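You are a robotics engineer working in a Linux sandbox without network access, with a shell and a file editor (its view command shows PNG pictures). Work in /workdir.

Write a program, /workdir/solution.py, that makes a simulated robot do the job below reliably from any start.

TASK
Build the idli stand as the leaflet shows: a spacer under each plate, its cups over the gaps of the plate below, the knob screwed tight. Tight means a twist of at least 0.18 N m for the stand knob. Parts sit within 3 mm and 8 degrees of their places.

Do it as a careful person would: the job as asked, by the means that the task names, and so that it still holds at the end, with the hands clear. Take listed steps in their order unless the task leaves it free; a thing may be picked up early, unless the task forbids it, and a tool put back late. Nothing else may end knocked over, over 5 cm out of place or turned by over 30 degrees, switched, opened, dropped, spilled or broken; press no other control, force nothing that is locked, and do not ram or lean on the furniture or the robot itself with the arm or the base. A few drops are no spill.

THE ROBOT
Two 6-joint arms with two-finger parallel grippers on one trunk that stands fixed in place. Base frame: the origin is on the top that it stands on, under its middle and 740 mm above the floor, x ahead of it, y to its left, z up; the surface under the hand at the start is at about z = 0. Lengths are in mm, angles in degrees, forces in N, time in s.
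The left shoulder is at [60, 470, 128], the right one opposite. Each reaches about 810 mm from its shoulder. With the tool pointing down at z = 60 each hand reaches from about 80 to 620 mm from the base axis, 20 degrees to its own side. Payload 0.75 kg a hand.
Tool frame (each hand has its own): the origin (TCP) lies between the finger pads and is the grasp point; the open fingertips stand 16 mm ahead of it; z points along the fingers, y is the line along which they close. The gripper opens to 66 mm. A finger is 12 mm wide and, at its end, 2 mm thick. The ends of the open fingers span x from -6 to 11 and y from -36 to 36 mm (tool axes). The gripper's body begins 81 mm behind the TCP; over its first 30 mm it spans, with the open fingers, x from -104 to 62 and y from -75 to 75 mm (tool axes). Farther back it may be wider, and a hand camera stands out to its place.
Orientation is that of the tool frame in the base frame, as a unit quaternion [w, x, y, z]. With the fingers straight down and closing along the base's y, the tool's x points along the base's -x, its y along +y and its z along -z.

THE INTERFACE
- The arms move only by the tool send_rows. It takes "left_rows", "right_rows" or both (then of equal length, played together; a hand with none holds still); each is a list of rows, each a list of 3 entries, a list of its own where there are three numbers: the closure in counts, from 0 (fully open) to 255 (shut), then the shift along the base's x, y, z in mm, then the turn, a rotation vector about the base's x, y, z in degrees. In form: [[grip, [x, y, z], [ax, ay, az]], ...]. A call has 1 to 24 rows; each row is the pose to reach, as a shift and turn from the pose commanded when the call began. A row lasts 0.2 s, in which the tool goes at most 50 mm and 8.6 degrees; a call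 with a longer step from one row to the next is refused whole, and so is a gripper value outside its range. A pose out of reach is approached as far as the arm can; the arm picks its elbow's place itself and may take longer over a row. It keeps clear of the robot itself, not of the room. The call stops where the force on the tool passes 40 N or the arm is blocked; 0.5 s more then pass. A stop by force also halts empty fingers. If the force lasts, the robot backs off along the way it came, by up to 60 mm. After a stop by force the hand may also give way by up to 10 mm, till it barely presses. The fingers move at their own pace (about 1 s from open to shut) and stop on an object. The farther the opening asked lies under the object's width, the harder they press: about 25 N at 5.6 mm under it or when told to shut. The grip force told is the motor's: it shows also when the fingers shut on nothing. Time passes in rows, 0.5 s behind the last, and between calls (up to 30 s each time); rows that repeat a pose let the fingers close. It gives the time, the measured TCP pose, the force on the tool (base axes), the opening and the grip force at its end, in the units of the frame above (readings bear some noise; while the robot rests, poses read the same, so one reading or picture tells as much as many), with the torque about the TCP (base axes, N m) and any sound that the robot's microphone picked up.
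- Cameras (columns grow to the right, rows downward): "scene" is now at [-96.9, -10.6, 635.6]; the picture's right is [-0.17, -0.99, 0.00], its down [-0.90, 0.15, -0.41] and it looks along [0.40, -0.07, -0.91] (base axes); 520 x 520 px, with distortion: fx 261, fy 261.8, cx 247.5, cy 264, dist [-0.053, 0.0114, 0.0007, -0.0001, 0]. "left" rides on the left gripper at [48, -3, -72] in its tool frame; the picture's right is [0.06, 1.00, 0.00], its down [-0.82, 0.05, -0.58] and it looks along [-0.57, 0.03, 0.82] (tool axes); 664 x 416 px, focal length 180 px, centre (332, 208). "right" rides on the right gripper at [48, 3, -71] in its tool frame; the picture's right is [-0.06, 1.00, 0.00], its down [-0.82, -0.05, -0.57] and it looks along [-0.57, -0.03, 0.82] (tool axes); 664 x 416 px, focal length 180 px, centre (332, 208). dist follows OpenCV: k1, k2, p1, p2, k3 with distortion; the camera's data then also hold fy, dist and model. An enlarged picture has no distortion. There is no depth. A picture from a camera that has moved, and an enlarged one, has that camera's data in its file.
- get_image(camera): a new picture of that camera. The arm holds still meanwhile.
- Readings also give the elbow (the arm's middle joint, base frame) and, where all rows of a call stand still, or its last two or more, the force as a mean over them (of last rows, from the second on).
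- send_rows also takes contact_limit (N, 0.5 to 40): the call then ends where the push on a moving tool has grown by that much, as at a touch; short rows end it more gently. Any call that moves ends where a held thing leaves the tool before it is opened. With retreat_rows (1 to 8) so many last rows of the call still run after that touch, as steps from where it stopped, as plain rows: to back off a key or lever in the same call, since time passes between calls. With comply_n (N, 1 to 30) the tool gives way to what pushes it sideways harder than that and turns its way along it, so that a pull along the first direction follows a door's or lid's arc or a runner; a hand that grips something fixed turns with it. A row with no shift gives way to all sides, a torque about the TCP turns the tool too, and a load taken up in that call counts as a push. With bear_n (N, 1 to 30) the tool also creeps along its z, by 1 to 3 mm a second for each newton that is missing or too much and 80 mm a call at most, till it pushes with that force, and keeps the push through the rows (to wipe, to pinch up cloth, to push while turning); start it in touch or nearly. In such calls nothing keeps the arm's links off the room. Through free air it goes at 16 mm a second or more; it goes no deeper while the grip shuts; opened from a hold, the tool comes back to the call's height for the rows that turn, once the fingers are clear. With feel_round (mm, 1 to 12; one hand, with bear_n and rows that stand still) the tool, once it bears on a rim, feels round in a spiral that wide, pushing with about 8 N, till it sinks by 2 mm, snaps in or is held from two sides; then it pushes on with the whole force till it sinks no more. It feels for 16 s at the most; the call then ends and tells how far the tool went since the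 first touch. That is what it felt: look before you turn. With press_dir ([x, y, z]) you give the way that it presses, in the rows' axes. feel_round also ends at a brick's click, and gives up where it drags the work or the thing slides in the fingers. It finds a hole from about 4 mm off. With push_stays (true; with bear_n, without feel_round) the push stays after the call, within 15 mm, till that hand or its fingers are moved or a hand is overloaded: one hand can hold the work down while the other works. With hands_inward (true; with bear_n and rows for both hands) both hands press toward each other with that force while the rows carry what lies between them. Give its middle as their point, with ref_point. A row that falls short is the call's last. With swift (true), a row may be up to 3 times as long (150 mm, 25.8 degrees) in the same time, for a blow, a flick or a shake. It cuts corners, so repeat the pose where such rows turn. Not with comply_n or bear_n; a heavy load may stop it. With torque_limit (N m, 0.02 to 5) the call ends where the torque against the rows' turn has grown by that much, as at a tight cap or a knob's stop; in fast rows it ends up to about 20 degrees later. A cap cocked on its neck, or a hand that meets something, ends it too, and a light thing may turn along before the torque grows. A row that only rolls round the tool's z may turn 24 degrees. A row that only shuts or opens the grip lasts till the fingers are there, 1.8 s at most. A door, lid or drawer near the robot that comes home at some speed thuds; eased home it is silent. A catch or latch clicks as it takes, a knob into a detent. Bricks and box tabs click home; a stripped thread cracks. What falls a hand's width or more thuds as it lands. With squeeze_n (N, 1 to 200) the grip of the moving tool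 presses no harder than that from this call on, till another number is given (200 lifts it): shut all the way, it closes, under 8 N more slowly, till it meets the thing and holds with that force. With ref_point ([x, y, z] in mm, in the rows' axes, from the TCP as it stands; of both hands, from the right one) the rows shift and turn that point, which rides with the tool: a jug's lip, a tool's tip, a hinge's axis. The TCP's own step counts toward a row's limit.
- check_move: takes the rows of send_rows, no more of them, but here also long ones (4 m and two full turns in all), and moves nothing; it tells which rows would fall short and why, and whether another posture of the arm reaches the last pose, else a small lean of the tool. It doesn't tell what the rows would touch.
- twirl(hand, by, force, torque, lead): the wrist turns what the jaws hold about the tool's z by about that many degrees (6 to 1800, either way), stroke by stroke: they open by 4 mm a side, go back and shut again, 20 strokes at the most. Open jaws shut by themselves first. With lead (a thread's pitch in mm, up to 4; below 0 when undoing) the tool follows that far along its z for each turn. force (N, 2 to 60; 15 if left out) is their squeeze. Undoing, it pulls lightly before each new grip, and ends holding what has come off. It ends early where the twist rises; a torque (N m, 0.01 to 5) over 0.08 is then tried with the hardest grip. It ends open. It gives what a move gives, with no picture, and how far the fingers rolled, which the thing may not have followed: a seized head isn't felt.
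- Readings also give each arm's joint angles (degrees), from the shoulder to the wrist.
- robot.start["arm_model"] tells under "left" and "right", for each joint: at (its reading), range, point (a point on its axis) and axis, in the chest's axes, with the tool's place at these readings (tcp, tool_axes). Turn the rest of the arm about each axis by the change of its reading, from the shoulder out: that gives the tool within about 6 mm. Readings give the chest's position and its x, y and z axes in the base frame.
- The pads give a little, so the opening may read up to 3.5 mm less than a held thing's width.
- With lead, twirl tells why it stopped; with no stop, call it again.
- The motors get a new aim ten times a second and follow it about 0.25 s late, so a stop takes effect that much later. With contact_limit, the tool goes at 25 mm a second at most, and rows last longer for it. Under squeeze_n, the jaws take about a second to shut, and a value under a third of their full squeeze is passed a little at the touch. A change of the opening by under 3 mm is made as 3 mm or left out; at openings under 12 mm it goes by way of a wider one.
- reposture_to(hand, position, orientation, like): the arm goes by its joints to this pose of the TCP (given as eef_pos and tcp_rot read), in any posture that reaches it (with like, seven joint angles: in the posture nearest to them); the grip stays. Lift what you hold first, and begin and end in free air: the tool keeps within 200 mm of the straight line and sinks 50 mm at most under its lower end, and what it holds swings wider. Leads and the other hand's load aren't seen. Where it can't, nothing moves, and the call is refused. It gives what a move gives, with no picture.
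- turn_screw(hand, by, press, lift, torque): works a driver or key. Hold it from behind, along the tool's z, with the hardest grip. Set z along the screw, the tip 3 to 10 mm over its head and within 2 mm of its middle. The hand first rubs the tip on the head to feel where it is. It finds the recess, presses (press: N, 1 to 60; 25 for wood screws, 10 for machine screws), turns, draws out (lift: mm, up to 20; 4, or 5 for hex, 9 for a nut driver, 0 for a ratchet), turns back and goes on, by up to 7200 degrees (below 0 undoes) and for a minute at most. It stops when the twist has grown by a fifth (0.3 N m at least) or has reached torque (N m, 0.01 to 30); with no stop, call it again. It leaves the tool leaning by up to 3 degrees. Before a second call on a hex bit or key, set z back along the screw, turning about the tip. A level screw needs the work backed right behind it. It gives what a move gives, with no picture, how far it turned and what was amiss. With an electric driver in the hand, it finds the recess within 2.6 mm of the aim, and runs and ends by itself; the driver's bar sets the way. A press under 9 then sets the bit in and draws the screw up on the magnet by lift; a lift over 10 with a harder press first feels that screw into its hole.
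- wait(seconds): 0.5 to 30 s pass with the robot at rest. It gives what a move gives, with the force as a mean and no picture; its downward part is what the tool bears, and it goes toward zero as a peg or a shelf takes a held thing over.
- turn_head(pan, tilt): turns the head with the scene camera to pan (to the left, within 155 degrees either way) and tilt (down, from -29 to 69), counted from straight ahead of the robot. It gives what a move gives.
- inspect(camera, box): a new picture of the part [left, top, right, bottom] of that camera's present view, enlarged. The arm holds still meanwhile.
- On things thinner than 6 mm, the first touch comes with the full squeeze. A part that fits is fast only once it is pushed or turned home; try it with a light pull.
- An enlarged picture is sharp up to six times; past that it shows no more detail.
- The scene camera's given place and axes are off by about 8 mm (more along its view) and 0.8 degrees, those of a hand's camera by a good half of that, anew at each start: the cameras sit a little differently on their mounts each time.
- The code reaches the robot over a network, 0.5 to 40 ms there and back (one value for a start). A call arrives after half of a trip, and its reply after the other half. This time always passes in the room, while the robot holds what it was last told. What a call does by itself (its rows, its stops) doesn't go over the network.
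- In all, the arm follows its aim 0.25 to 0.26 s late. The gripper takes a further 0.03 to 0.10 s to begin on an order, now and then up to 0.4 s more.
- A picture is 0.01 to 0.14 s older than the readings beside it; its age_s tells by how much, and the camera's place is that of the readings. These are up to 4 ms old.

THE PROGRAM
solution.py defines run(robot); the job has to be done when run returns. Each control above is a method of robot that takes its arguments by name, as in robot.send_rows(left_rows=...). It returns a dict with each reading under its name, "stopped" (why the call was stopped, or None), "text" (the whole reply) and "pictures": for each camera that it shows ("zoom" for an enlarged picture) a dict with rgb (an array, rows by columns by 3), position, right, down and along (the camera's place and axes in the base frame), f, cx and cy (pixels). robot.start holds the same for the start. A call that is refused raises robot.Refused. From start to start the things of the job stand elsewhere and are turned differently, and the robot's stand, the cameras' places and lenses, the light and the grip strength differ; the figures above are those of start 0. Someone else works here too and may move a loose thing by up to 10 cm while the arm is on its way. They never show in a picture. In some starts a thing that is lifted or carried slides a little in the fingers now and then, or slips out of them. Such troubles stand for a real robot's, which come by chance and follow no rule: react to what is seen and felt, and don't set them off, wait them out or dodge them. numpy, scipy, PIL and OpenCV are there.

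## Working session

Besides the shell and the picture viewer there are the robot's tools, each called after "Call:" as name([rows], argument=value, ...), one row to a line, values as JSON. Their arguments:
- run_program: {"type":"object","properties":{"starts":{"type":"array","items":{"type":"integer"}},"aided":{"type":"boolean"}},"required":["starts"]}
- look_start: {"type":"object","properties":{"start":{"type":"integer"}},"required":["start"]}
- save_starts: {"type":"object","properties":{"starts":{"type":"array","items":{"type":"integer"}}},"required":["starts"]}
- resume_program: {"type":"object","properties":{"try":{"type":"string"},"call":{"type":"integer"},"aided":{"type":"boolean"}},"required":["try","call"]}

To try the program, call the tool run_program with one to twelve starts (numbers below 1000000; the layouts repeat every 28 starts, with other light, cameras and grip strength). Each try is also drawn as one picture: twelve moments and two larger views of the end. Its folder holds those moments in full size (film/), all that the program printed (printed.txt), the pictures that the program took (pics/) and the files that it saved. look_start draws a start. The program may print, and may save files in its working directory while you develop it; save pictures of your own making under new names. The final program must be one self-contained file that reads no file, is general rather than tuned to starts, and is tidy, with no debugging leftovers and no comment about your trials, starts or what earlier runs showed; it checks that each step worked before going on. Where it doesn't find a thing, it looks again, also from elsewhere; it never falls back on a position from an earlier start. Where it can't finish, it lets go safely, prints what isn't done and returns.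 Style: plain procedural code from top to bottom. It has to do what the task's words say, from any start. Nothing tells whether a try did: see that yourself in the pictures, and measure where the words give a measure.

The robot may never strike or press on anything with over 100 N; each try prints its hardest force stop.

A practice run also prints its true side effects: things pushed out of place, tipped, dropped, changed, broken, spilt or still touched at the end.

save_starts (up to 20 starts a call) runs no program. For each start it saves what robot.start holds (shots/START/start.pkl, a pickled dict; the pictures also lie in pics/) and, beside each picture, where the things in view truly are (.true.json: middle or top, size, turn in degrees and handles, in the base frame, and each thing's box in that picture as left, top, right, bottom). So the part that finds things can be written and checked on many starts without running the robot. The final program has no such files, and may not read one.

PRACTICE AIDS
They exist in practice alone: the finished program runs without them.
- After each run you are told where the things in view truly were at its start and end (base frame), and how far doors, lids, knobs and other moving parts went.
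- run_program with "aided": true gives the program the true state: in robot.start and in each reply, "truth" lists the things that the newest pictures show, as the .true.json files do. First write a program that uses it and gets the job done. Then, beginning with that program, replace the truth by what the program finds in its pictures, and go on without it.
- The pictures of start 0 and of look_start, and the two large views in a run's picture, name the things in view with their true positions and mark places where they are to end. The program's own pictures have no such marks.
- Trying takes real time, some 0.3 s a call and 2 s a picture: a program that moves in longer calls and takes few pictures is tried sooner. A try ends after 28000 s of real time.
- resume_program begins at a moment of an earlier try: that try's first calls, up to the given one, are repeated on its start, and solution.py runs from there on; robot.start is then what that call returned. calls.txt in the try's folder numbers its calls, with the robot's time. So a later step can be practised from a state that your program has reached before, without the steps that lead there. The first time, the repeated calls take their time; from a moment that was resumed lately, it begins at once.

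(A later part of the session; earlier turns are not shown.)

```bash
cd /workdir; cat dev/p4_map.py dev/p5_arm.py
```

```text
# ---------------------------------------------------------------- a map of the table

MAP_CORNER, MAP_SIZE, MAP_STEP = np.array([-110.0, -600.0]), (435, 600), 2.0


def map_place(cell):
    """The point of the map's plane at a cell (row, column)."""
    flat = MAP_CORNER + MAP_STEP * np.asarray(cell, float)
    return np.concatenate([flat, np.full_like(flat[..., :1], PLATE_REST)], -1)


MAP_POINTS = map_place(np.stack(np.meshgrid(*map(np.arange, MAP_SIZE), indexing="ij"), -1))


def on_map(mask, place, margin=20):
    """Whether a mask of the map's cells covers a place, or something near it."""
    return mask[np.linalg.norm(MAP_POINTS[..., :2] - place[:2], axis=-1) < margin].any()


def table_map(views, height=PLATE_REST):
    """The level plane at this height as from above, which cells were seen, and which aren't bare."""
    image, finest = np.zeros((*MAP_SIZE, 3), np.float32), np.zeros(MAP_SIZE)
    for view in views:
        local = apply(inverse(view["pose"]), MAP_POINTS + (height - PLATE_REST) * UP)
        pixels = project(view, local)
        fineness = view["f"] / np.linalg.norm(local, axis=-1) * inside(view, pixels)
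        better = fineness > finest
        image[better] = sample(cv2.GaussianBlur(view["rgb"], (0, 0), 0.8), pixels)[better]
        finest[better] = fineness[better]
    seen = finest > 0
    tone = np.log(image + 8)
    light = tone.mean(2)
    hue = tone - light[..., None]
    middle = seen & (abs(MAP_POINTS[..., 0] - 300) < 280) & (abs(MAP_POINTS[..., 1]) < 400)
    hues = hue[middle if middle.any() else seen]
    colourful = np.linalg.norm(hues, axis=1)
    table_hue = np.median(hues[colourful >= np.percentile(colourful, 35)], 0)
    likeness = hue @ table_hue / (table_hue @ table_hue)
    bare = (seen & (likeness > 0.7)).astype(np.float32)
    around = ((cv2.blur(light * bare, (41, 41)) + 0.01 * np.median(light[bare > 0]))
              / (cv2.blur(bare, (41, 41)) + 0.01))
    brightness = np.exp(light - around)
    return {"image": image, "seen": seen, "brightness": brightness,
            "taken": seen & ((likeness < 0.6) | (brightness < 0.55))}


def rims_on_map(chart):
    """Places where the map shows a round rim of a plate's size, the clearest first."""
    field = edge_field(chart["image"], cv2.erode(chart["seen"].astype(np.uint8), np.ones((5, 5))), 1.3)
    half = 48
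    row, column = np.mgrid[-half:half + 1, -half:half + 1]
    ring = abs(np.hypot(row, column) * MAP_STEP - PLATE_RADIUS - 1) < 2
    angle = 2 * np.arctan2(row, column)
    stencil = np.stack([np.cos(angle) * ring, np.sin(angle) * ring], -1) / ring.sum()
    padded = np.pad(field, ((half, half), (half, half), (0, 0)))
    scores = cv2.matchTemplate(padded, stencil.astype(np.float32), cv2.TM_CCORR)
    places = []
    while scores.max() > 0.15 and len(places) < 7:
        place = map_place(np.unravel_index(scores.argmax(), MAP_SIZE))
        print("rim", place.round(), round(float(scores.max()), 2))  #dbg2
        scores[np.linalg.norm(MAP_POINTS - place, axis=-1) < 60] = 0
        places.append(place)
    return places


def leaflet_on_map(chart):
    """The ends of the leaflet's front foot (left, right), or None."""
    white = (chart["taken"] & (chart["brightness"] > 1.25)).astype(np.uint8)
    white = cv2.morphologyEx(white, cv2.MORPH_CLOSE, np.ones((5, 5)))
    outlines = cv2.findContours(cv2.morphologyEx(white, cv2.MORPH_OPEN, np.ones((7, 7))),
                                cv2.RETR_EXTERNAL, cv2.CHAIN_APPROX_NONE)[0]
    feet = []
    for outline in outlines:
        corners = map_place(cv2.approxPolyDP(outline, 4, True)[:, 0, ::-1])
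        for a, b in zip(corners, np.roll(corners, -1, 0)):
            if 250 < distance(a, b) < 480 and abs(a[1] - b[1]) > 2 * abs(a[0] - b[0]):
                feet.append(np.array([a, b] if a[1] > b[1] else [b, a]))
    return min(feet, key=lambda foot: foot[:, 0].sum(), default=None)


def specks_on_map(chart, covered):
    """Small things on the map as (kind, place), the likeliest first."""
    taken = cv2.morphologyEx((chart["taken"] & ~covered).astype(np.uint8), cv2.MORPH_CLOSE, np.ones((3, 3)))
    count, labels, stats, centres = cv2.connectedComponentsWithStats(taken)
    specks = []
    for label in range(1, count):
        area, length = stats[label, 4] * MAP_STEP ** 2, stats[label, 2:4].max() * MAP_STEP
        if not (80 < area < 2600 and 10 < length < 85):
            continue
        cells = (labels == label).astype(np.uint8)
        halo = cv2.dilate(cells, np.ones((11, 11))) > cv2.dilate(cells, np.ones((3, 3)))
        alone = 1 - (chart["taken"] | ~chart["seen"])[halo].mean()
        black = np.median(chart["brightness"][cells > 0]) < 0.65 and area > 600
        misfit = abs(np.log(area / (1200 if black else 280)))
        print("speck", map_place(centres[label, ::-1]).round(), area, length, round(alone, 2), np.median(chart["brightness"][cells > 0]).round(2))  #dbg2
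        if alone > 0.5 and misfit < 1.1:
            specks.append((misfit - 3 * alone, "knob" if black else "spacer", map_place(centres[label, ::-1])))
    return [speck[1:] for speck in sorted(specks, key=lambda speck: speck[0])]


# ---------------------------------------------------------------- the arms

UPPER_ARM, FOREARM, HAND = 305.9, 300.0, 200.0
WAIST_LIMIT = 75.0          # toward the robot's middle
FRICTION = np.array([0.28, 0.62, 0.48, 0.13, 0.12, 0.3])    # how far each joint trails its command
SLACK = np.array([0.09, 0.12, 0.1, 0.1, 0.05, 0.3])        # errors not worth setting a joint going for
STIFFNESS = 3500.0          # of shoulder and elbow, N mm for each degree
OPEN, SHUT = 0, 255


class Trouble(Exception):
    """A step that didn't work."""


def about_z(angle):
    return turn([0, 0, angle])


def about_y(angle):
    return turn([0, angle, 0])


def forward(arm, joints):
    """The tool's pose at these angles of waist, shoulder, elbow, forearm, wrist and hand."""
    upper = about_z(joints[0]) @ about_y(joints[1])
    lower = upper @ about_y(joints[2])
    tool = lower @ about_z(joints[3]) @ about_y(joints[4]) @ about_z(joints[5])
    return frame(tool, arm["shoulder"] + UPPER_ARM * upper[:, 2] + FOREARM * lower[:, 2] + HAND * tool[:, 2])


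def backward(arm, pose):
    """The joint angles that give a pose; out of reach, the arm is stretched toward it."""
    wrist = pose[:3, 3] - HAND * pose[:3, 2] - arm["shoulder"]
    bend = np.arccos(np.clip((wrist @ wrist - UPPER_ARM ** 2 - FOREARM ** 2) / (2 * UPPER_ARM * FOREARM), -1, 1))
    waist, shoulder, elbow = np.degrees([
        np.arctan2(wrist[1], wrist[0]),
        np.arctan2(np.hypot(*wrist[:2]), wrist[2])
        - np.arctan2(FOREARM * np.sin(bend), UPPER_ARM + FOREARM * np.cos(bend)), bend])
    rest = (about_z(waist) @ about_y(shoulder + elbow)).T @ pose[:3, :3]
    return np.r_[waist, shoulder, elbow, np.degrees([
        np.arctan2(rest[1, 2], rest[0, 2]), np.arccos(np.clip(rest[2, 2], -1, 1)),
        np.arctan2(rest[2, 1], -rest[2, 0])])]


def pose_at(arm, joints):
    """Where the tool truly is when the joints read so."""
    return shifted(forward(arm, joints + arm["offsets"]), arm["shift"])


def joints_for(arm, pose):
    return backward(arm, shifted(pose, -arm["shift"])) - arm["offsets"]


def tool_pose(arm):
    return pose_at(arm, arm["joints"])


def read_pose(reply, hand):
    w, x, y, z = reply[hand + "_tcp_rot"]
    return frame(Rotation.from_quat([x, y, z, w]).as_matrix(), reply[hand + "_eef_pos"])


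def take_readings(arm, reply):
    arm["joints"] = backward(arm, read_pose(reply, arm["hand"]))
    arm["time"] = reply["time"]  #dbg
    arm["width"] = reply[arm["hand"] + "_gripper_width"]
    arm["push"], arm["twist"] = reply[arm["hand"] + "_force"][2], reply[arm["hand"] + "_moment"][2]
    if reply["stopped"]:
        arm["command"] = read_pose(reply, arm["hand"])


def make_arm(robot, hand):
    start = robot.start
    shoulder = np.add(start["arm_model"][hand]["point"][1], start["chest position"])
    pose = read_pose(start, hand)
    arm = {"robot": robot, "hand": hand, "side": np.sign(shoulder[1]), "shoulder": shoulder,
           "command": pose, "grip": OPEN, "load": None, "sag": np.zeros(6), "offsets": np.zeros(6),
           "shift": np.zeros(3), "sightings": [], "lens": start["pictures"][hand],
           "mount": inverse(pose) @ make_view(start["pictures"][hand])["told"]}
    take_readings(arm, robot.reposture_to(hand=hand, position=start[hand + "_eef_pos"],
                                          orientation=start[hand + "_tcp_rot"], like=start[hand + "_joint angles"]))
    return arm


def send(arm, commands, **options):
    """Play a list of commanded poses; gives why the robot stopped, or None."""
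    for first in range(0, len(commands), 24):
        steps = [difference(pose, arm["command"]) for pose in commands[first:first + 24]]
        rows = [[arm["grip"], step[:3].tolist(), step[3:].tolist()] for step in steps]
        reply = arm["robot"].send_rows(**{arm["hand"] + "_rows": rows}, **options)
        arm["command"] = nudged(arm["command"], steps[-1])
        take_readings(arm, reply)
        if "out of reach" in reply["text"]: print("OUT OF REACH", reply["text"][:300])  #dbg
        if reply["stopped"]:
            print("STOPPED", reply["stopped"])  #dbg
            return reply["stopped"]
    return None


def way(arm, start, end, shares):
    """Poses between two, with the wrist swinging round the shoulder."""
    places, rotations = [], []
    for pose in (start, end):
        x, y, z = pose[:3, 3] - HAND * pose[:3, 2] - arm["shoulder"]
        places.append(np.array([np.degrees(np.arctan2(y, x)), np.hypot(x, y), z]))
        rotations.append(about_z(-places[-1][0]) @ pose[:3, :3])
    swing = turn_vector(rotations[1] @ rotations[0].T)
    poses = []
    for share in shares:
        angle, radius, height = places[0] + share * (places[1] - places[0])
        rotation = about_z(angle) @ turn(share * swing) @ rotations[0]
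        poses.append(frame(rotation, arm["shoulder"] + radius * heading(angle) + height * UP + HAND * rotation[:, 2]))
    return poses


def move(arm, *targets, speed=170.0, touching=False):
    """Take the tool through the targets, each joint commanded ahead by what its friction takes."""
    path = []
    start = tool_pose(arm)
    for target in targets:
        marks = way(arm, start, target, np.linspace(0, 1, 5))
        steps = np.array([difference(b, a) for a, b in zip(marks, marks[1:])])
        seconds = 4 * max(np.linalg.norm(steps[:, :3], axis=1).max() / speed,
                          np.linalg.norm(steps[:, 3:], axis=1).max() / 32)
        count = int(np.ceil(seconds / 0.2))
        paces = np.r_[0.5, np.ones(count - 1), 0.5] if count > 2 else np.ones(max(count, 1))
        path += way(arm, start, target, np.cumsum(paces) / paces.sum())
        start = target
    before = arm["joints"]
    aim, sense, commands = before.copy(), np.zeros(6), [arm["command"]]
    for pose in path:
        joints = joints_for(arm, pose)
        moves = abs(joints - aim) > SLACK
        sense[moves] = np.sign(joints - aim)[moves]
        aim = np.where(moves | (sense * (joints - aim) > 0), joints, aim)
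        command = forward(arm, aim + arm["sag"] + sense * FRICTION)
        step = difference(command, commands[-1])
        if np.linalg.norm(step[:3]) > 49 or np.linalg.norm(step[3:]) > 8.4:
            commands.append(nudged(commands[-1], step / 2))
        commands.append(command)
    stopped = send(arm, commands[1:] + commands[-1:])
    LOG.append(dict(hand=arm["hand"], before=before, after=arm["joints"], aim=aim, sense=sense, sag=arm["sag"], cmd=[backward(arm, c) for c in commands], touching=touching))  #dbg
    if touching:
        return
    if stopped:
        raise Trouble(f"the {arm['hand']} arm was stopped: {stopped}")
    trust = 0.8 if abs(aim - before).max() > 15 else 0.4
    arm["sag"] = arm["sag"] + trust * (aim - arm["joints"])


def miss(arm, target):
    return difference(target, tool_pose(arm))


def settle(arm, target, across, upward):
    """Move to the target, and again while the readings show the tool beside it."""
    for _ in range(4):
        move(arm, target, speed=50)
        off = miss(arm, target)
        print("   settle", off.round(2), arm["sag"].round(2))  #dbg2
        if np.hypot(*off[:2]) < across and abs(off[2]) < upward and np.linalg.norm(off[3:]) < 0.8:
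            break


def set_grip(arm, grip):
    arm["grip"] = int(grip)
    send(arm, [arm["command"]] * 2)


def press(arm, newtons):
    """Bear straight down with about this force."""
    reach = distance(tool_pose(arm)[:3, 3], arm["shoulder"])
    levers = np.array([0, reach, reach - UPPER_ARM * np.sin(np.radians(arm["joints"][1])), 0, 0, 0])
    for _ in range(2):
        command = forward(arm, arm["joints"] + arm["sag"] + newtons * levers / STIFFNESS)
        send(arm, [nudged(arm["command"], share * difference(command, arm["command"])) for share in (0.5, 1, 1)])
        if abs(newtons - arm["push"]) < 2.5:
            break
        arm["sag"] = arm["sag"] + np.clip(newtons - arm["push"], -5, 5) * levers / STIFFNESS


def roll(arm, angle, pace, **options):
    """Turn the hand's last joint alone, by pace degrees a row; gives why the robot stopped, or None."""
    count = max(int(np.ceil(abs(angle) / pace)), 1)
    rows = [[arm["grip"], [0, 0, 0], (arm["command"][:3, 2] * angle * min(row / count, 1)).tolist()]
            for row in range(1, count + 2)]
    reply = arm["robot"].send_rows(**{arm["hand"] + "_rows": rows}, **options)
    arm["command"] = arm["command"] @ frame(about_z(angle))
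    take_readings(arm, reply)
    return reply["stopped"]


def grip_for(width):
    return np.clip(SHUT * (1 - width / 66), OPEN, SHUT)


def tool_at(position, course, lean=0.0):
    """The tool pointing down and leaning along its course, with its camera behind."""
    return frame(about_z(course) @ about_y(180 - lean), position)


def bearing(arm, place):
    return np.degrees(np.arctan2(place[1] - arm["shoulder"][1], place[0] - arm["shoulder"][0]))


def at_height(pose, height):
    return shifted(pose, (height - pose[2, 3]) * UP)


def travel(arm, target, height=205.0):
    """Up to where nothing stands in the way, across, and down to the target."""
    start = tool_pose(arm)
    if distance(start[:3, 3], target[:3, 3]) < 12 and np.linalg.norm(miss(arm, target)[3:]) < 8:
        return move(arm, target)
    stops = [at_height(pose, height) for pose in (start, target) if pose[2, 3] < height - 8]
    move(arm, *stops, target)


def park(arm):
    place = arm["shoulder"] + [260, -20 * arm["side"], 160]
    target = tool_at(place, bearing(arm, place))
    if np.linalg.norm(miss(arm, target)[:3]) > 50:
        travel(arm, target)
```

```bash
cd /workdir; cat dev/p6_look.py dev/p7_plan.py
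```

```text
# ---------------------------------------------------------------- looking

def zoom(robot, camera, lens, pose, centre, radius):
    """An enlarged view of the ball round centre, for a camera at pose."""
    local = apply(inverse(pose), centre)
    flat = local[:2] / max(local[2], 1)
    square = min(flat @ flat, 3.0)
    k1, k2 = lens.get("dist", (0, 0))[:2]
    middle = np.array([lens["cx"], lens["cy"]]) + lens["f"] * flat * (1 + k1 * square + k2 * square ** 2)
    size = np.array(lens["rgb"].shape[1::-1])
    half = lens["f"] * radius / max(local[2], 1) * np.sqrt(1 + flat ** 2)
    span = size * np.clip((2 * half / size).max(), 1 / 6, 1)
    corner = np.clip(middle - span / 2, 0, size - span)
    reply = robot.inspect(camera=camera, box=[int(round(v)) for v in (*corner, *(corner + span))])
    view = make_view(reply["pictures"]["zoom"])
    view["pose"] = pose
    return view


def scene_view(job, centre, radius):
    return zoom(job["robot"], "scene", job["lens"], job["eye"], centre, radius)


def hand_view(arm, centre, radius):
    return zoom(arm["robot"], arm["hand"], arm["lens"], tool_pose(arm) @ arm["mount"], centre, radius)


def sight(finder, view, guess, **search):
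    """Fit a thing in a view; the fit's "place" is its pose in the room."""
    fit = finder(view, inverse(view["pose"]) @ guess, **search)
    keep(finder, view, guess, search, fit)  #dbg
    if fit:
        fit["place"] = view["pose"] @ fit["pose"]
    return fit


def tilt_of(pose):
    return angle_between(pose[:3, 2], UP)


def levelled(pose):
    return upright(pose[:3, 3], yaw_of(pose))


def find_mount(arm):
    """Tell the hand camera's place on the tool from the open fingertips."""
    for radius in (42, 60, 100):
        view = hand_view(arm, apply(tool_pose(arm), [3, 0, 10]), radius)
        fit = find_fingers(view, inverse(arm["mount"]))
        if fit:
            arm["mount"] = arm["first mount"] = inverse(fit["pose"])
            return
    raise Trouble(f"the {arm['hand']} camera doesn't show the fingers")


def calibrate(arm, plate_seen, plate):
    """Add a sighting of a plate that stands at a known pose, and fit the arm's errors anew."""
    arm["sightings"].append((arm["joints"], plate_seen, plate))

    def adopt(errors):
        arm["offsets"], arm["shift"] = errors[:6], errors[6:9]
        arm["mount"] = frame(turn(errors[9:])) @ arm["first mount"]

    def misfit(errors):
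        adopt(errors)
        misses = [difference(pose_at(arm, joints) @ arm["mount"] @ seen, known) / np.repeat([1.0, 0.3], 3)
                  for joints, seen, known in arm["sightings"]]
        return np.r_[np.ravel(misses), errors / [2, 2, 2, 4, 4, 5, 10, 10, 3, 0.5, 0.5, 0.5]]

    arm["errors"] = least_squares(misfit, arm.get("errors", np.zeros(12)), loss="soft_l1", f_scale=2).x
    adopt(arm["errors"])
    print("  calib", arm["hand"], arm["errors"].round(1), (misfit(arm["errors"])[:-12].reshape(-1, 6) * np.repeat([1.0, 0.3], 3))[-1].round(2))  #dbg


def plate_from_scene(job, guess, **search):
    spread = search.get("spread", 12)
    return sight(find_plate, scene_view(job, guess[:3, 3], PLATE_RADIUS + 4 + spread), guess, **search)


def plate_from_hand(arm, guess, **search):
    spread = search.get("spread", 12)
    return sight(find_plate, hand_view(arm, guess[:3, 3], PLATE_RADIUS + spread), guess, **search)


def scene_map(job):
    return table_map([scene_view(job, [x, y, 0], 195) for x in (130, 470) for y in (-340, 0, 340)])


def shadow_of(eye, place, radius):
    """The map's cells that a level disc hides from a camera at eye."""
    stretch = (eye[2] - PLATE_REST) / max(eye[2] - place[2], 20)
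    return np.linalg.norm(MAP_POINTS - (eye + stretch * (place - eye)), axis=-1) < radius * stretch


def top_plate(job):
    """Pose of the plate that lies uppermost on the stand."""
    return job["stand"] @ upright(job["plates"] * STOREY * UP, 45 * job["plates"])


def rod_tip(job):
    return job["stand"][:3, 3] + ROD_TOP * UP


def set_scene_camera(job):
    """Level the scene camera by the plates, and tell the base from the loose ones."""
    for pan, tilt in ((0, 63), (0, 55), (8, 68), (-8, 60)):
        job["robot"].turn_head(pan=pan, tilt=tilt)
        job["lens"] = job["robot"].get_image(camera="scene")["pictures"]["scene"]
        job["eye"] = make_view(job["lens"])["told"]
        places = []
        for place in rims_on_map(scene_map(job)):
            fit = plate_from_scene(job, upright(place), spread=24, yaw_spread=44)
            if fit and fit["holes"] >= 7 and all(distance(fit["place"][:3, 3], p[:3, 3]) > 100 for p in places):
                places.append(fit["place"])
            if len(places) == 4:
                eye = job["eye"][:3, 3]
                level = frame(position=eye) @ frame(align(unit(sum(p[:3, 2] for p in places)), UP)) @ frame(position=-eye)
                places = sorted((level @ place for place in places), key=lambda place: place[2, 3])
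                lift = (PLATE_REST - np.mean([place[2, 3] for place in places[:3]])) * UP
                job["eye"] = shifted(level @ job["eye"], lift)
                job["stand"] = levelled(shifted(places[3], lift))
                print("level", [(shifted(p, lift)[:3, 3].round(1).tolist(), round(tilt_of(p), 2)) for p in places])  #dbg
                return
    raise Trouble("the base and the three plates weren't found")


def stand_guesses(job, plates):
    """Where the top of the stand may be with so many plates on it: as last seen, else wherever a rim shows."""
    top = upright(job["stand"][:3, 3] + plates * STOREY * UP, yaw_of(job["stand"]) + 45 * plates)
    yield top
    chart = table_map([scene_view(job, top[:3, 3], 230)], top[2, 3])
    for place in [place for place in rims_on_map(chart) if distance(place, top[:3, 3]) < 150][:2]:
        yield upright([place[0], place[1], top[2, 3]])


def find_stand(job, *counts):
    """Measure the stand anew; counts are the numbers of plates that may be on it, the likeliest first."""
    for guesses in zip(*(stand_guesses(job, count) for count in counts)):
        for guess in guesses:
            fit = plate_from_scene(job, guess, yaw_spread=44, depth=0.03)
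            if not fit:
                continue
            top = fit["place"]
            storeys = (top[2, 3] - BASE_REST) / STOREY
            print("  stand", top[:3, 3].round(1), round(yaw_of(top) % 90, 1), round(tilt_of(top), 2), fit["holes"], round(fit["score"], 2))  #dbg
            if round(storeys) in counts and abs(storeys - round(storeys)) < 0.13 and tilt_of(top) < 3:
                job["plates"] = round(storeys)
                yaw = yaw_of(top) - 45 * job["plates"]
                job["stand"] = upright(top[:3, 3] - job["plates"] * STOREY * UP, yaw)
                return
    raise Trouble("the stand wasn't found upright")


def spacer_shows(job):
    """Whether the scene camera shows a spacer on the top plate's hub."""
    seat = shifted(top_plate(job), HUB_TOP * UP)
    view = scene_view(job, seat[:3, 3], 30)
    scores = [fit_edges(view, inverse(view["pose"]) @ shifted(seat, rise * UP), spacer_edges, (1, 0.7, 0.5), (0.7, 0.3))["score"]
              for rise in (-2, -1, 0, 1, 2)]
    keep(find_spacer, view, seat, {}, None)  #dbg
    print("  spacer shows", np.round(scores, 2))  #dbg
    return max(scores) > 0.25


def knob_gap(job):
    """How far the knob stands over its seat, as the scene camera shows it; None where it isn't on the rod."""
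    seat = shifted(job["stand"], KNOB_SEAT * UP)
    view = scene_view(job, apply(seat, 20 * UP), 40)
    fit = sight(find_knob, view, shifted(seat, 3 * UP), spread=8)
    if not fit:
        return None
    eye = view["pose"][:3, 3]
    sight_line = apply(fit["place"], KNOB_NECK * UP) - eye
    crossing = eye + sight_line * ((seat[:2, 3] - eye[:2]) @ sight_line[:2]) / (sight_line[:2] @ sight_line[:2])
    print("  knob gap", round(crossing[2] - KNOB_NECK - seat[2, 3], 2), round(distance(crossing, seat[:3, 3]), 2))  #dbg
    return crossing[2] - KNOB_NECK - seat[2, 3] if distance(crossing, seat[:3, 3]) < 4 else None


def missing(job, kind):
    """How many loose things of a kind are yet to be found."""
    wanted = {"plate": 3 - job["plates"], "spacer": 3 - job["spacers"], "knob": int(job["knob"] == "loose")}
    return wanted[kind] - sum(thing["kind"] == kind for thing in job["things"])


def is_new(job, kind, place):
    apart = 100 if kind == "plate" else 22
    return missing(job, kind) > 0 and all(
        distance(place, thing["pose"][:3, 3]) > apart for thing in job["things"] if thing["kind"] == kind)


def spot_things(job, chart, eye, look_at_plate):
    """Note the loose things on a map that was taken from eye; gives the cells that are hidden."""
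    top = top_plate(job)[:3, 3]
    hidden = (MAP_POINTS[..., 0] > 680) | (abs(MAP_POINTS[..., 1]) > 560)
    for height in np.arange(10, ROD_TOP + BASE_REST + 10, 5):
        hidden |= shadow_of(eye, [top[0], top[1], height], PLATE_RADIUS + 5 if height < top[2] + 6 else 12)
    for place in rims_on_map(chart):
        if distance(place, top) > 120 and is_new(job, "plate", place):
            fit = look_at_plate(upright(place), yaw_spread=44, depth=0.03)
            if fit:
                job["things"].append({"kind": "plate", "pose": fit["place"]})
    for thing in job["things"]:
        if thing["kind"] == "plate":
            hidden |= shadow_of(eye, thing["pose"][:3, 3], PLATE_RADIUS + 5)
    for kind, place in specks_on_map(chart, hidden):
        height = SPACER_HEIGHT if kind == "spacer" else 0.65 * KNOB_HEIGHT
        place = eye + (place - eye) * (eye[2] - height) / (eye[2] - place[2])
        if is_new(job, kind, place):
            job["things"].append({"kind": kind, "pose": upright([place[0], place[1], 0])})
    return hidden


def survey(job):
    """Find the loose things and the leaflet with the scene camera."""
    chart, eye = scene_map(job), job["eye"][:3, 3]
    earlier, job["things"] = job["things"], []
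    hidden = spot_things(job, chart, eye, lambda guess, **search: plate_from_scene(job, guess, **search))
    for thing in earlier:
        place = thing["pose"][:3, 3]
        if thing["kind"] != "plate" and on_map(hidden, place) and is_new(job, thing["kind"], place):
            job["things"].append(thing)
    foot = leaflet_on_map(chart)
    if foot is not None and "leaflet" not in job:
        job["leaflet"] = eye + (foot - eye) * eye[2] / (eye[2] - PLATE_REST)
    print("survey", [(t["kind"][0], t["pose"][:2, 3].round().tolist()) for t in job["things"]], job.get("leaflet", np.zeros((2, 3)))[:, :2].round().tolist())  #dbg

# ---------------------------------------------------------------- choosing how to reach

def both_sides(points):
    return np.array([[x, side * y, z] for x, y, z in points for side in (-1, 1)], float)


FINGER_POINTS = both_sides([(-5, 37, 16), (11, 37, 16), (-12, 48, -25), (20, 48, -25)])
BODY_POINTS = both_sides([(-18, 58, -55), (25, 58, -55), (66, 22, -58), (-104, 30, -81), (-70, 30, -81),
                          (62, 35, -81), (-35, 75, -81), (35, 75, -81), (0, 75, -81), (-104, 30, -135),
                          (75, 35, -135), (-35, 75, -115), (35, 75, -115), (-50, 40, -200), (50, 40, -200)])
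HAND_POINTS = np.vstack([FINGER_POINTS, BODY_POINTS])
SIZES = {"plate": (PLATE_RADIUS, PLATE_REST + HUB_TOP), "spacer": (SPACER_RADIUS, SPACER_HEIGHT),
         "knob": (KNOB_RADIUS, KNOB_HEIGHT)}
RESTS = {"plate": PLATE_REST, "spacer": 0.0, "knob": 0.0, "base": BASE_REST}
LEANS = (0, 8, -8, 15, -15, 22, -22, 30, -30)


def obstacles(job, but=None, stand=True):
    """What stands on the table, as upright cylinders: x, y, radius, top."""
    columns = [(0, 0, 58, 60), (-15, 0, 50, 700)] + [(*arm["shoulder"][:2], 125, 90) for arm in job["arms"]]
    columns += [(*thing["pose"][:2, 3], *SIZES[thing["kind"]]) for thing in job["things"] if thing is not but]
    if stand:
        x, y, top = top_plate(job)[:3, 3]
        columns += [(x, y, PLATE_RADIUS, top + 3), (x, y, HUB_RADIUS, rod_tip(job)[2])]
    return np.array(columns, float)


def clearance(job, points, columns):
    """The least gap between the points and the columns or the leaflet."""
    beside = np.linalg.norm(points[:, None, :2] - columns[:, :2], axis=2) - columns[:, 2]
    gap = np.maximum(beside, points[:, 2:] - columns[:, 3]).min()
    if "leaflet" in job:
        left, right = job["leaflet"]
        along = unit(left - right)
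        behind = (points - right) @ np.cross(along, UP)
        aside = abs((points - (left + right) / 2) @ along) - distance(left, right) / 2
        slope = np.radians(LEAFLET_LEAN)
        before = points[:, 2] * np.sin(slope) - behind * np.cos(slope)
        gap = min(gap, np.maximum.reduce([before, aside, points[:, 2] - LEAFLET_HEIGHT]).min())
    return gap


def strain(arm, pose, leeway=0.0):
    """How awkward a pose is for the arm; infinite where it can't be reached."""
    waist, shoulder, elbow, _, wrist, _ = joints_for(arm, pose)
    inward = -arm["side"] * waist
    roll = abs(wrap(yaw_of(pose @ frame(about_y(180))) - waist))
    beyond = max(inward - WAIST_LIMIT, -60 - inward, shoulder - 79, elbow - 160, (14 - elbow) / 8,
                 15 - wrist, (wrist - 123) / 2, (roll - 86) / 20)
    if beyond > leeway:
        return np.inf
    return (max(inward - 71, 0) / 4) ** 2 + (max(40 - elbow, 0) / 20) ** 2 + (max(wrist - 116, 0) / 7) ** 2 + (roll / 80) ** 2


def cost_of(job, arm, pose, columns, rise):
    """How awkward it is to come down to a pose from rise mm above it."""
    cost = max(strain(arm, pose), strain(arm, shifted(pose, rise * UP)))
    if np.isfinite(cost):
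        gap = min(clearance(job, apply(pose, HAND_POINTS), columns), apply(pose, BODY_POINTS)[:, 2].min())
        cost += (max(30 - gap, 0) / 10) ** 2 if gap > 5 else np.inf
    return cost


def grip_point(kind, lean):
    """The tool's pose in the frame of an upright part that it grips with this lean."""
    pose = tool_at([0, 0, 0], 0, lean)
    between = np.array([0 if kind == "knob" else (TIP_NEAR + TIP_FAR) / 2, 0, TIP_AHEAD - 6])
    tips = apply(pose, np.array([[TIP_NEAR, 0, TIP_AHEAD], [TIP_FAR, 0, TIP_AHEAD]]) - between)
    lowest = {"plate": 2.0, "spacer": 3.0, "knob": KNOB_NECK - 1, "base": ROD_TOP - 22}[kind]
    return shifted(pose, (lowest - tips[:, 2].min()) * UP - pose[:3, :3] @ between)


def gripping(kind, place, course, lean):
    return upright(place, course) @ grip_point(kind, lean)


def courses(arm, place):
    return bearing(arm, place) + np.arange(-90, 91, 10)


def plan_transfer(job, thing, goal, goal_yaw=None, onto_rod=True):
    """The easiest way to take a thing to goal: its cost, arm, lean and both courses."""
    kind, place = thing["kind"], thing["pose"][:3, 3]
    at_pick, at_goal = obstacles(job, thing), obstacles(job, thing, stand=not onto_rod)
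    best = {"cost": np.inf}
    for arm in job["arms"]:
        for lean in LEANS:
            def cost(where, course, columns):
                pose = gripping(kind, where, course, lean)
                return cost_of(job, arm, pose, columns, max(CARRY_HEIGHT - where[2], 0))

            ends = [(cost(goal, course, at_goal), course) for course in courses(arm, goal)]
            if min(ends)[0] + (lean / 18) ** 2 >= best["cost"]:
                continue
            for course in courses(arm, place):
                pick = cost(place, course, at_pick) + (lean / 18) ** 2
                if pick >= best["cost"]:
                    continue
                if goal_yaw is not None:
                    turned = wrap(course + goal_yaw - yaw_of(thing["pose"]) - bearing(arm, goal), 90)
                    ends = [(cost(goal, end, at_goal), end) for end in bearing(arm, goal) + turned + [-90, 0, 90]]
                if pick + min(ends)[0] < best["cost"]:
                    best = {"cost": pick + min(ends)[0], "arm": arm, "lean": lean, "course": course,
                            "end course": min(ends)[1], "thing": thing, "goal": goal}
    return best if np.isfinite(best["cost"]) else None


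def plan_feed(job, thing):
    yaw = yaw_of(top_plate(job)) + 45 if thing["kind"] == "plate" else None
    return plan_transfer(job, thing, rod_tip(job), yaw)


def room_at(job, place, radius, columns):
    """The gap round a thing of this radius that is put on the table at place."""
    return clearance(job, np.array([[place[0], place[1], 0.0]]), columns) - radius


def plan_relay(job, thing):
    """A way to take a thing to a free spot from which it can be taken to the rod, or None."""
    kind, columns = thing["kind"], obstacles(job, thing)

    def awkward(spot):
        return sum(min(9, *(strain(arm, gripping(kind, spot, bearing(arm, spot), lean)) + lean / 30
                            for lean in (0, 15, 30))) for arm in job["arms"])

    spots = [np.array([x, y, RESTS[kind]]) for x in range(190, 520, 40) for y in range(-320, 321, 40)]
    spots = [spot for spot in spots if room_at(job, spot, SIZES[kind][0], columns) > (15 if kind == "plate" else 50)]
    for spot in sorted(spots, key=awkward)[:25]:
        plan = plan_transfer(job, thing, spot, onto_rod=False)
        if plan:
            moved = {"kind": kind, "pose": upright(spot, yaw_of(thing["pose"]) + plan["end course"] - plan["course"])}
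            if plan_feed(dict(job, things=[other for other in job["things"] if other is not thing]), moved):
                return plan
    return None



def screwing_pose(arm, stand, course=None):
    """The tool upright over the stand's rod, with the knob's head between the fingers."""
    place = stand + (KNOB_SEAT + KNOB_NECK + 1 + TIP_AHEAD) * UP
    return tool_at(place, bearing(arm, place) if course is None else course)


def screwing_strain(arm, stand):
    return strain(arm, screwing_pose(arm, stand))


def plan_shift(job, room):
    """The shortest way to bring the base where a hand can turn the knob, with room round it; or None."""
    place, columns = job["stand"][:3, 3], obstacles(job, stand=False)
    for length in range(10, 130, 10):
        plans = []
        for goal in (place + length * heading(angle) for angle in range(0, 360, 20)):
            gap = room_at(job, goal, PLATE_RADIUS, columns)
            awkward = min(screwing_strain(arm, goal) for arm in job["arms"])
            if gap > room and awkward < 0.6:
                plans.append((awkward + 5 / gap, goal))
        if not plans:
            continue
        goal = min(plans, key=lambda plan: plan[0])[1]
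        plans = [{"cost": (lean / 18) ** 2 + sum(cost_of(job, arm, gripping("base", where, course, lean), columns, 60)
                                                 for where in (place, goal)),
                  "arm": arm, "lean": lean, "course": course, "goal": goal}
                 for arm in job["arms"] for lean in LEANS for course in courses(arm, place)]
        plan = min(plans, key=lambda plan: plan["cost"])
        if np.isfinite(plan["cost"]):
            return dict(plan, thing={"kind": "base", "pose": job["stand"]})
    return None
```

```bash
cd /workdir; cat dev/p8_handle.py dev/p9_job.py
```

```text
# ---------------------------------------------------------------- handling the parts

FINDERS = {"spacer": find_spacer, "knob": find_knob}
GRIP_WIDTHS = {"plate": 2 * HUB_RADIUS, "spacer": 2 * SPACER_RADIUS, "knob": 2 * KNOB_RADIUS, "base": 2 * ROD_RADIUS}
UNDERSIDES = {"plate": HUB_BOTTOM, "spacer": 0.0, "knob": 0.0}


def viewpoint(job, arm, place, away, lean, roll):
    """A pose that points the tool at place, as near as may be to this lean and roll."""
    columns = obstacles(job)
    options = []
    for its_lean in LEANS:
        for course in courses(arm, place):
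            pose = tool_at(place, course, its_lean) @ frame(position=-away * UP)
            cost = cost_of(job, arm, pose, columns, 0)
            wish = ((its_lean - lean) / 15) ** 2 + ((course - bearing(arm, place) - roll) / 40) ** 2
            options.append((3 * cost + wish, pose))
    cost, pose = min(options, key=lambda option: option[0])
    return pose if np.isfinite(cost) else None


def learn_arm(job, arm):
    """Look at plates from several poses to learn where the hand truly goes."""
    find_mount(arm)
    plates = sorted((thing["pose"] for thing in job["things"] if thing["kind"] == "plate"),
                    key=lambda pose: distance(pose[:3, 3], arm["shoulder"]))
    own = [pose for pose in plates if pose[1, 3] * arm["side"] > 0] or plates[:1]
    tour = [(own[0], 230, 0, 0), (job["stand"], 230, 15, 0), (own[-1], 130, 22, 45), (own[0], 120, -15, -45),
            (job["stand"], 240, 25, -30), (own[0], 200, 10, 30)]
    for plate, away, lean, roll in tour:
        pose = viewpoint(job, arm, plate[:3, 3], away, lean, roll)
        if pose is None or len(arm["sightings"]) >= 4:
            continue
        travel(arm, pose, 235)
        search = {"spread": 24, "lean": 3} if arm["sightings"] else {"spread": 50, "lean": 6, "yaw_spread": 16, "depth": 0.12}
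        fit = plate_from_hand(arm, plate, **search)
        if not fit or fit["holes"] < 6:
            continue
        now = plate_from_scene(job, plate, spread=6, yaw_spread=4, depth=0)
        if now and distance(now["place"][:3, 3], plate[:3, 3]) < 3:
            calibrate(arm, fit["pose"], levelled(plate))
    if len(arm["sightings"]) < 2:
        raise Trouble(f"the {arm['hand']} camera didn't find the plates")
    park(arm)


def look_elsewhere(job):
    """Look for missing things with the hands' cameras: behind the stand, then all over the table."""
    stand = job["stand"][:3, 3] * [1, 1, 0]
    behind = stand + 140 * unit((stand - job["eye"][:3, 3]) * [1, 1, 0])
    for arm in sorted(job["arms"], key=lambda arm: distance(arm["shoulder"], behind)):
        for place in [behind] + [np.array([x, y * arm["side"], 0]) for x, y in ((430, 300), (260, 130), (110, 220))]:
            wanted = any(missing(job, kind) > 0 for kind in SIZES)
            pose = viewpoint(job, arm, place, 250, 0, 0) if wanted else None
            if pose is not None:
                travel(arm, pose, 235)
                view = hand_view(arm, place, 200)
                keep(find_knob, view, np.eye(4), {}, None)  #dbg
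                spot_things(job, table_map([view]), view["pose"][:3, 3],
                            lambda guess, **search: plate_from_hand(arm, guess, **search))
                print("elsewhere", arm["hand"], place.round(), [(t["kind"][0], t["pose"][:2, 3].round().tolist()) for t in job["things"]])  #dbg
        park(arm)


def part_from_hand(arm, kind, guess, spread):
    """The pose of a part near guess, as the hand's camera shows it, or None."""
    if kind in ("plate", "base"):
        fit = plate_from_hand(arm, guess, spread=spread)
        return fit and fit["place"]
    middle = apply(guess, SIZES[kind][1] / 2 * UP)
    fit = sight(FINDERS[kind], hand_view(arm, middle, 1.5 * SIZES[kind][0] + spread), guess, spread=spread)
    if not fit:
        return None
    return frame(align(guess[:3, 2], fit["place"][:3, 2]) @ guess[:3, :3], fit["place"][:3, 3])


def holds(arm):
    load = arm["load"]
    return bool(load) and -6 < arm["width"] - GRIP_WIDTHS[load["kind"]] < 3


def load_pose(arm):
    return tool_pose(arm) @ arm["load"]["held"]


def look_at_load(arm):
    """Measure how the held part sits between the fingers; gives by how much that has changed."""
    load = arm["load"]
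    for spread in (5, 14):
        pose = part_from_hand(arm, load["kind"], load_pose(arm), spread) if holds(arm) else None
        if pose is not None:
            change = difference(pose, load_pose(arm))
            load["held"] = inverse(tool_pose(arm)) @ pose
            print("  held", load["kind"], arm["width"], change.round(2))  #dbg
            return change
    raise Trouble(f"the {load['kind']} doesn't show between the fingers")


def take(plan):
    """Pick up the plan's thing."""
    arm, thing, kind = plan["arm"], plan["thing"], plan["thing"]["kind"]
    rest = RESTS[kind]
    place = np.r_[thing["pose"][:2, 3], rest]
    arm["grip"] = OPEN
    for rise, spread in ((75, 16), (24, 7)):
        travel(arm, shifted(gripping(kind, place, plan["course"], plan["lean"]), rise * UP))
        pose = part_from_hand(arm, kind, upright(place, yaw_of(thing["pose"])), spread)
        if pose is None:
            raise Trouble(f"the {kind} isn't where it was seen")
        print("  saw", kind, (pose[:3, 3] - place).round(2), round(tilt_of(pose), 2))  #dbg
        thing["pose"] = pose
        eye = (tool_pose(arm) @ arm["mount"])[:3, 3]
        height = pose[2, 3] if kind in ("plate", "base") else rest + np.clip(pose[2, 3] - rest, -3, 3) / 2
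        place = eye + (pose[:3, 3] - eye) * (eye[2] - height) / (eye[2] - pose[2, 3])
    grasp = gripping(kind, place, plan["course"], plan["lean"])
    move(arm, shifted(grasp, 7 * UP), speed=60)
    settle(arm, grasp, 1.0 if kind == "knob" else 1.6, 1.0)
    home = upright(place, yaw_of(thing["pose"]))
    arm["load"] = {"kind": kind, "home": home, "held": inverse(tool_pose(arm)) @ home}
    set_grip(arm, SHUT)
    if not holds(arm):
        raise Trouble(f"the fingers missed the {kind}")
    move(arm, shifted(tool_pose(arm), 25 * UP), speed=60)


def let_go(arm):
    """Open the fingers and rise straight up."""
    set_grip(arm, grip_for(arm["width"] + 24))
    arm["load"] = None
    pose = tool_pose(arm)
    move(arm, shifted(pose, 20 * UP), at_height(pose, max(pose[2, 3] + 25, 205)), speed=120)


def set_down(arm, place):
    """Put the held part on the table at a pose."""
    target = place @ inverse(arm["load"]["held"])
    travel(arm, shifted(target, 12 * UP))
    move(arm, shifted(target, -1.5 * UP), speed=25, touching=True)
    let_go(arm)


def end_yaw(plan):
    """The held part's yaw when the tool has the plan's last course."""
    load = plan["arm"]["load"]
    return yaw_of(gripping(load["kind"], [0, 0, 0], plan["end course"], plan["lean"]) @ load["held"])


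def tip_for(job, arm):
    """The rod's tip, measured in the same frame as the held part."""
    if arm["load"]["kind"] == "plate":
        fit = plate_from_scene(job, load_pose(arm), spread=8, yaw_spread=4, depth=0.03)
        if not fit:
            return rod_tip(job)
        print("  scene-arm", difference(fit["place"], load_pose(arm)).round(2), fit["holes"], round(fit["score"], 2))  #dbg
        return rod_tip(job) + load_pose(arm)[:3, 3] - fit["place"][:3, 3]
    fit = plate_from_hand(arm, top_plate(job), spread=10, yaw_spread=8, depth=0.03)
    if not fit:
        raise Trouble("the stand isn't where it was seen")
    tip = apply(fit["place"], (ROD_TOP - job["plates"] * STOREY) * UP)
    print("  rod", (tip - rod_tip(job)).round(2), round(tilt_of(fit["place"]), 2), fit["holes"], round(fit["score"], 2))  #dbg
    return tip


def tool_over(arm, tip, yaw, gap):
    """The tool's pose that has the held part's underside gap mm over the rod's tip."""
    load = arm["load"]
    return upright(tip + (gap - UNDERSIDES[load["kind"]]) * UP, yaw) @ inverse(load["held"])


def feed_onto_rod(job, arm, yaw):
    """Bring the held part's bore over the rod and feed it on; gives the place of the rod's tip."""
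    hover = tool_over(arm, rod_tip(job), yaw, 20)
    travel(arm, hover, max(205, hover[2, 3]))
    enough = 3.5 if arm["load"]["kind"] == "knob" else 5.0
    for attempt in range(7):
        look_at_load(arm)
        tip = tip_for(job, arm) + (1.7 * heading(137 * attempt) if attempt > 2 else 0)
        if not np.isfinite(strain(arm, tool_over(arm, tip, yaw, 11), 1.0)):
            break
        move(arm, tool_over(arm, tip, yaw, 11), speed=40)
        settle(arm, tool_over(arm, tip, yaw, 5), 1.0, 2.5)
        for depth in (9, 15):
            move(arm, tool_over(arm, tip, yaw, -depth), speed=20, touching=True)
            sunk = miss(arm, tool_over(arm, tip, yaw, 0))[2]
            print("  fed", depth, miss(arm, tool_over(arm, tip, yaw, 0)).round(2))  #dbg
            if not 1.5 < sunk < enough + 1:
                break
        if sunk > enough:
            change = look_at_load(arm)
            if sunk - change[2] > enough - 1 and np.hypot(*change[3:5]) < 5:
                return tip
        move(arm, shifted(tool_pose(arm), 22 * UP), speed=40, touching=True)
    raise Trouble(f"the {arm['load']['kind']} doesn't go onto the rod")


def slide_home(job, arm, tip, yaw):
    """Lower the held part along the rod, as far as the gripper's body lets it, and let go."""
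    load = arm["load"]
    seat = job["plates"] * STOREY + HUB_TOP + (SPACER_HEIGHT if load["kind"] == "plate" else 0)
    room = 72 + np.linalg.norm(load["held"][:3, 3]) - UNDERSIDES[load["kind"]]
    end = tool_over(arm, tip, yaw, -min(ROD_TOP - seat - 1.5, room))
    move(arm, end, speed=45, touching=True)
    print("  down", miss(arm, end).round(2))  #dbg
    let_go(arm)


# ---------------------------------------------------------------- screwing the knob

STROKE = 155.0              # the wrist rolls from so far back to so far ahead
DOWN_FORCE = 14.0           # keeps the base from turning on the table
TIGHT = 0.30                # N m beyond what the wrist and the running thread take


def grip_knob(job, arm):
    """Centre the open fingers on the rod and shut them on the knob."""
    fit = plate_from_hand(arm, top_plate(job), spread=12, yaw_spread=16, depth=0.03)
    if not fit:
        raise Trouble("the stand isn't where it was seen")
    place = apply(fit["place"], (ROD_TOP - 3 * STOREY) * UP) - ROD_TOP * UP
    print("  axis", (place - job["stand"][:3, 3]).round(1), wrap(yaw_of(fit["place"]) - yaw_of(top_plate(job)), 90).round(1), fit["holes"], "tcp", (tool_pose(arm)[:3, 3] - place).round(1))  #dbg
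    job["stand"] = upright(place, yaw_of(fit["place"]) - 3 * 45)
    target = screwing_pose(arm, place, yaw_of(tool_pose(arm) @ frame(about_y(180))))
    if tool_pose(arm)[2, 3] > target[2, 3] + 10:
        move(arm, at_height(target, tool_pose(arm)[2, 3]), shifted(target, 6 * UP), speed=60)
    settle(arm, target, 0.8, 2.0)
    set_grip(arm, SHUT)
    if abs(arm["width"] - GRIP_WIDTHS["knob"]) > 4:
        raise Trouble("the fingers missed the knob")


def turn_knob(arm, thread):
    """One stroke: briskly while the knob runs free, in small steps once it is snug. True when it is tight."""
    press(arm, thread["force"])
    print("  press", arm["push"], arm["width"])  #dbg
    while arm["joints"][5] < STROKE - 2:
        idle = np.median(thread["idle"])
        if thread["steps"] is None:
            stopped = roll(arm, min(STROKE - arm["joints"][5], 170), 9, torque_limit=0.1)
            print("  roll", arm["joints"][5].round(), arm["twist"], arm["push"], stopped and stopped[:70])  #dbg
            if stopped or arm["twist"] > idle + 0.08:
                thread["steps"] = 0
                press(arm, thread["force"])
            else:
                thread["idle"].append(arm["twist"])
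            continue
        roll(arm, 3, 3)
        thread["steps"] += 1
        print("  step", arm["joints"][5].round(), arm["twist"], arm["push"], round(idle, 2))  #dbg
        if arm["twist"] > idle + TIGHT and thread["twist"] > idle + TIGHT - 0.06:
            return True
        thread["twist"] = arm["twist"]
        if thread["steps"] > 4 and arm["twist"] < idle + 0.05:
            thread["steps"] = None
        elif thread["steps"] % 10 == 0:
            thread["force"] += 5
            if thread["force"] > 2 * DOWN_FORCE:
                raise Trouble("the stand turns along with the knob")
            press(arm, thread["force"])
    return False


def screw_knob(job):
    arm = min(job["arms"], key=lambda arm: strain(arm, screwing_pose(arm, job["stand"][:3, 3]), 1.5))
    over = shifted(screwing_pose(arm, job["stand"][:3, 3]), 35 * UP)
    if not np.isfinite(strain(arm, over, 1.5)):
        raise Trouble("neither hand reaches the knob from straight above")
    arm["grip"] = OPEN
    travel(arm, over, over[2, 3])
    thread = {"force": DOWN_FORCE, "idle": [0.07], "steps": None, "twist": 0.0}
    for _ in range(14):
        roll(arm, -STROKE - arm["joints"][5], 22)
        grip_knob(job, arm)
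        tight = turn_knob(arm, thread)
        press(arm, 3)
        set_grip(arm, grip_for(54))
        print("  stroke done", arm["time"], job["robot"].truth)  #dbg
        if tight:
            break
    let_go(arm)
    park(arm)
    find_stand(job, 3)
    gap = knob_gap(job)
    if not tight or gap is None or gap > 2.5:
        raise Trouble("the knob isn't tight on its seat")
    job["knob"] = "tight"


# ---------------------------------------------------------------- the job

def loose(job, kind):
    """The loose things of a kind, those next to the stand first."""
    return sorted((thing for thing in job["things"] if thing["kind"] == kind),
                  key=lambda thing: distance(thing["pose"][:3, 3], rod_tip(job)))


def forget(job, thing):
    job["things"] = [other for other in job["things"] if other is not thing]


def shift_base(job, plan):
    arm = plan["arm"]
    print("shift", arm["hand"], plan["lean"], round(plan["course"]), (plan["goal"] - job["stand"][:3, 3]).round(), round(plan["cost"], 1))  #dbg
    shift = plan["goal"] - job["stand"][:3, 3]
    take(plan)
    set_down(arm, shifted(arm["load"]["home"], shift))
    job["stand"] = shifted(job["stand"], shift)
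    park(arm)
    find_stand(job, job["plates"])


def relay(job, plan):
    """Move a part to where it can be taken to the rod."""
    arm, kind = plan["arm"], plan["thing"]["kind"]
    print("relay", kind, arm["hand"], plan["lean"], round(plan["course"]), round(plan["end course"]), plan["goal"], round(plan["cost"], 1))  #dbg
    forget(job, plan["thing"])
    take(plan)
    look_at_load(arm)
    pose = upright(plan["goal"], end_yaw(plan))
    set_down(arm, pose)
    job["things"].append({"kind": kind, "pose": pose})
    park(arm)


def add_part(job, plan):
    """Put the next spacer or plate, or the knob, on the rod and see that it sits there."""
    arm, kind = plan["arm"], plan["thing"]["kind"]
    print(kind, arm["hand"], plan["lean"], round(plan["course"]), round(plan["end course"]), round(plan["cost"], 1), "t", arm["time"], "call", job["robot"].count)  #dbg
    forget(job, plan["thing"])
    take(plan)
    if kind == "plate":
        look_at_load(arm)
        find_stand(job, job["plates"])
        yaw = end_yaw(plan) + wrap(yaw_of(top_plate(job)) + 45 - end_yaw(plan), 90)
    else:
        yaw = end_yaw(plan)
    slide_home(job, arm, feed_onto_rod(job, arm, yaw), yaw)
    park(arm)
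    before = progress(job)
    check_stand(job, job["plates"] + (kind == "plate"))
    if progress(job) == before:
        raise Trouble(f"the {kind} doesn't show on the stand")


def progress(job):
    return job["plates"], job["spacers"], job["knob"]


def check_stand(job, *counts):
    """See where the stand is and what is on it."""
    find_stand(job, *counts)
    if job["plates"] == 3:
        job["knob"] = "loose" if knob_gap(job) is None else "on"
    elif job["spacers"] == job["plates"] and spacer_shows(job):
        job["spacers"] += 1


def take_stock(job):
    """Find everything, at the start and after any trouble."""
    for arm in job["arms"]:
        park(arm)
    if "stand" in job:
        check_stand(job, *range(job["plates"], job["spacers"] + 1))
    else:
        set_scene_camera(job)
    survey(job)
    for arm in job["arms"]:
        if len(arm["sightings"]) < 2:
            learn_arm(job, arm)
    look_elsewhere(job)


def next_step(job):
    if job["knob"] == "on":
        return screw_knob(job)
    if job["plates"] < 3 and min(screwing_strain(arm, job["stand"][:3, 3]) for arm in job["arms"]) > 1.0:
        plan = plan_shift(job, 6)
        if plan:
            return shift_base(job, plan)
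    kind = "knob" if job["plates"] == 3 else "plate" if job["spacers"] > job["plates"] else "spacer"
    for planner, act in ((plan_feed, add_part), (plan_relay, relay)):
        for thing in loose(job, kind):
            plan = planner(job, thing)
            if plan:
                return act(job, plan)
    place = job["stand"][:3, 3]
    crowded = any(distance(thing["pose"][:3, 3], place) < PLATE_RADIUS + 50 for thing in loose(job, kind))
    plan = plan_shift(job, 45) if crowded and job["plates"] < 3 else None
    if not plan:
        raise Trouble(f"no {kind} was found within reach")
    return shift_base(job, plan)


def free_hands(job):
    """Put back what a hand holds, and open the fingers."""
    for arm in job["arms"]:
        try:
            if holds(arm):
                set_down(arm, arm["load"]["home"])
            elif arm["grip"] == SHUT:
                let_go(arm)
        except (Trouble, job["robot"].Refused) as trouble:
            print(f"While letting go: {trouble}")


def run(robot):
    robot = Counted(robot)  #dbg
    job = {"robot": robot, "arms": [make_arm(robot, hand) for hand in ("left", "right")],
           "plates": 0, "spacers": 0, "knob": "loose", "things": []}
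    work(job)


def work(job):
    robot = job["robot"]
    for _ in range(8):
        try:
            take_stock(job)
            while job["knob"] != "tight":
                checkpoint(job, f"c{robot.count}")  #dbg
                next_step(job)
            print("The stand is built and its knob is tight.")
            return
        except (Trouble, robot.Refused) as trouble:
            print(f"Trouble: {trouble}")
            free_hands(job)
            checkpoint(job, f"t{robot.count}")  #dbg
    print(f"Not done: {job['spacers']} of 3 spacers and {job['plates']} of 3 plates are on, "
          f"and the knob is {'not tight' if job['knob'] == 'on' else 'not on'}.")
```

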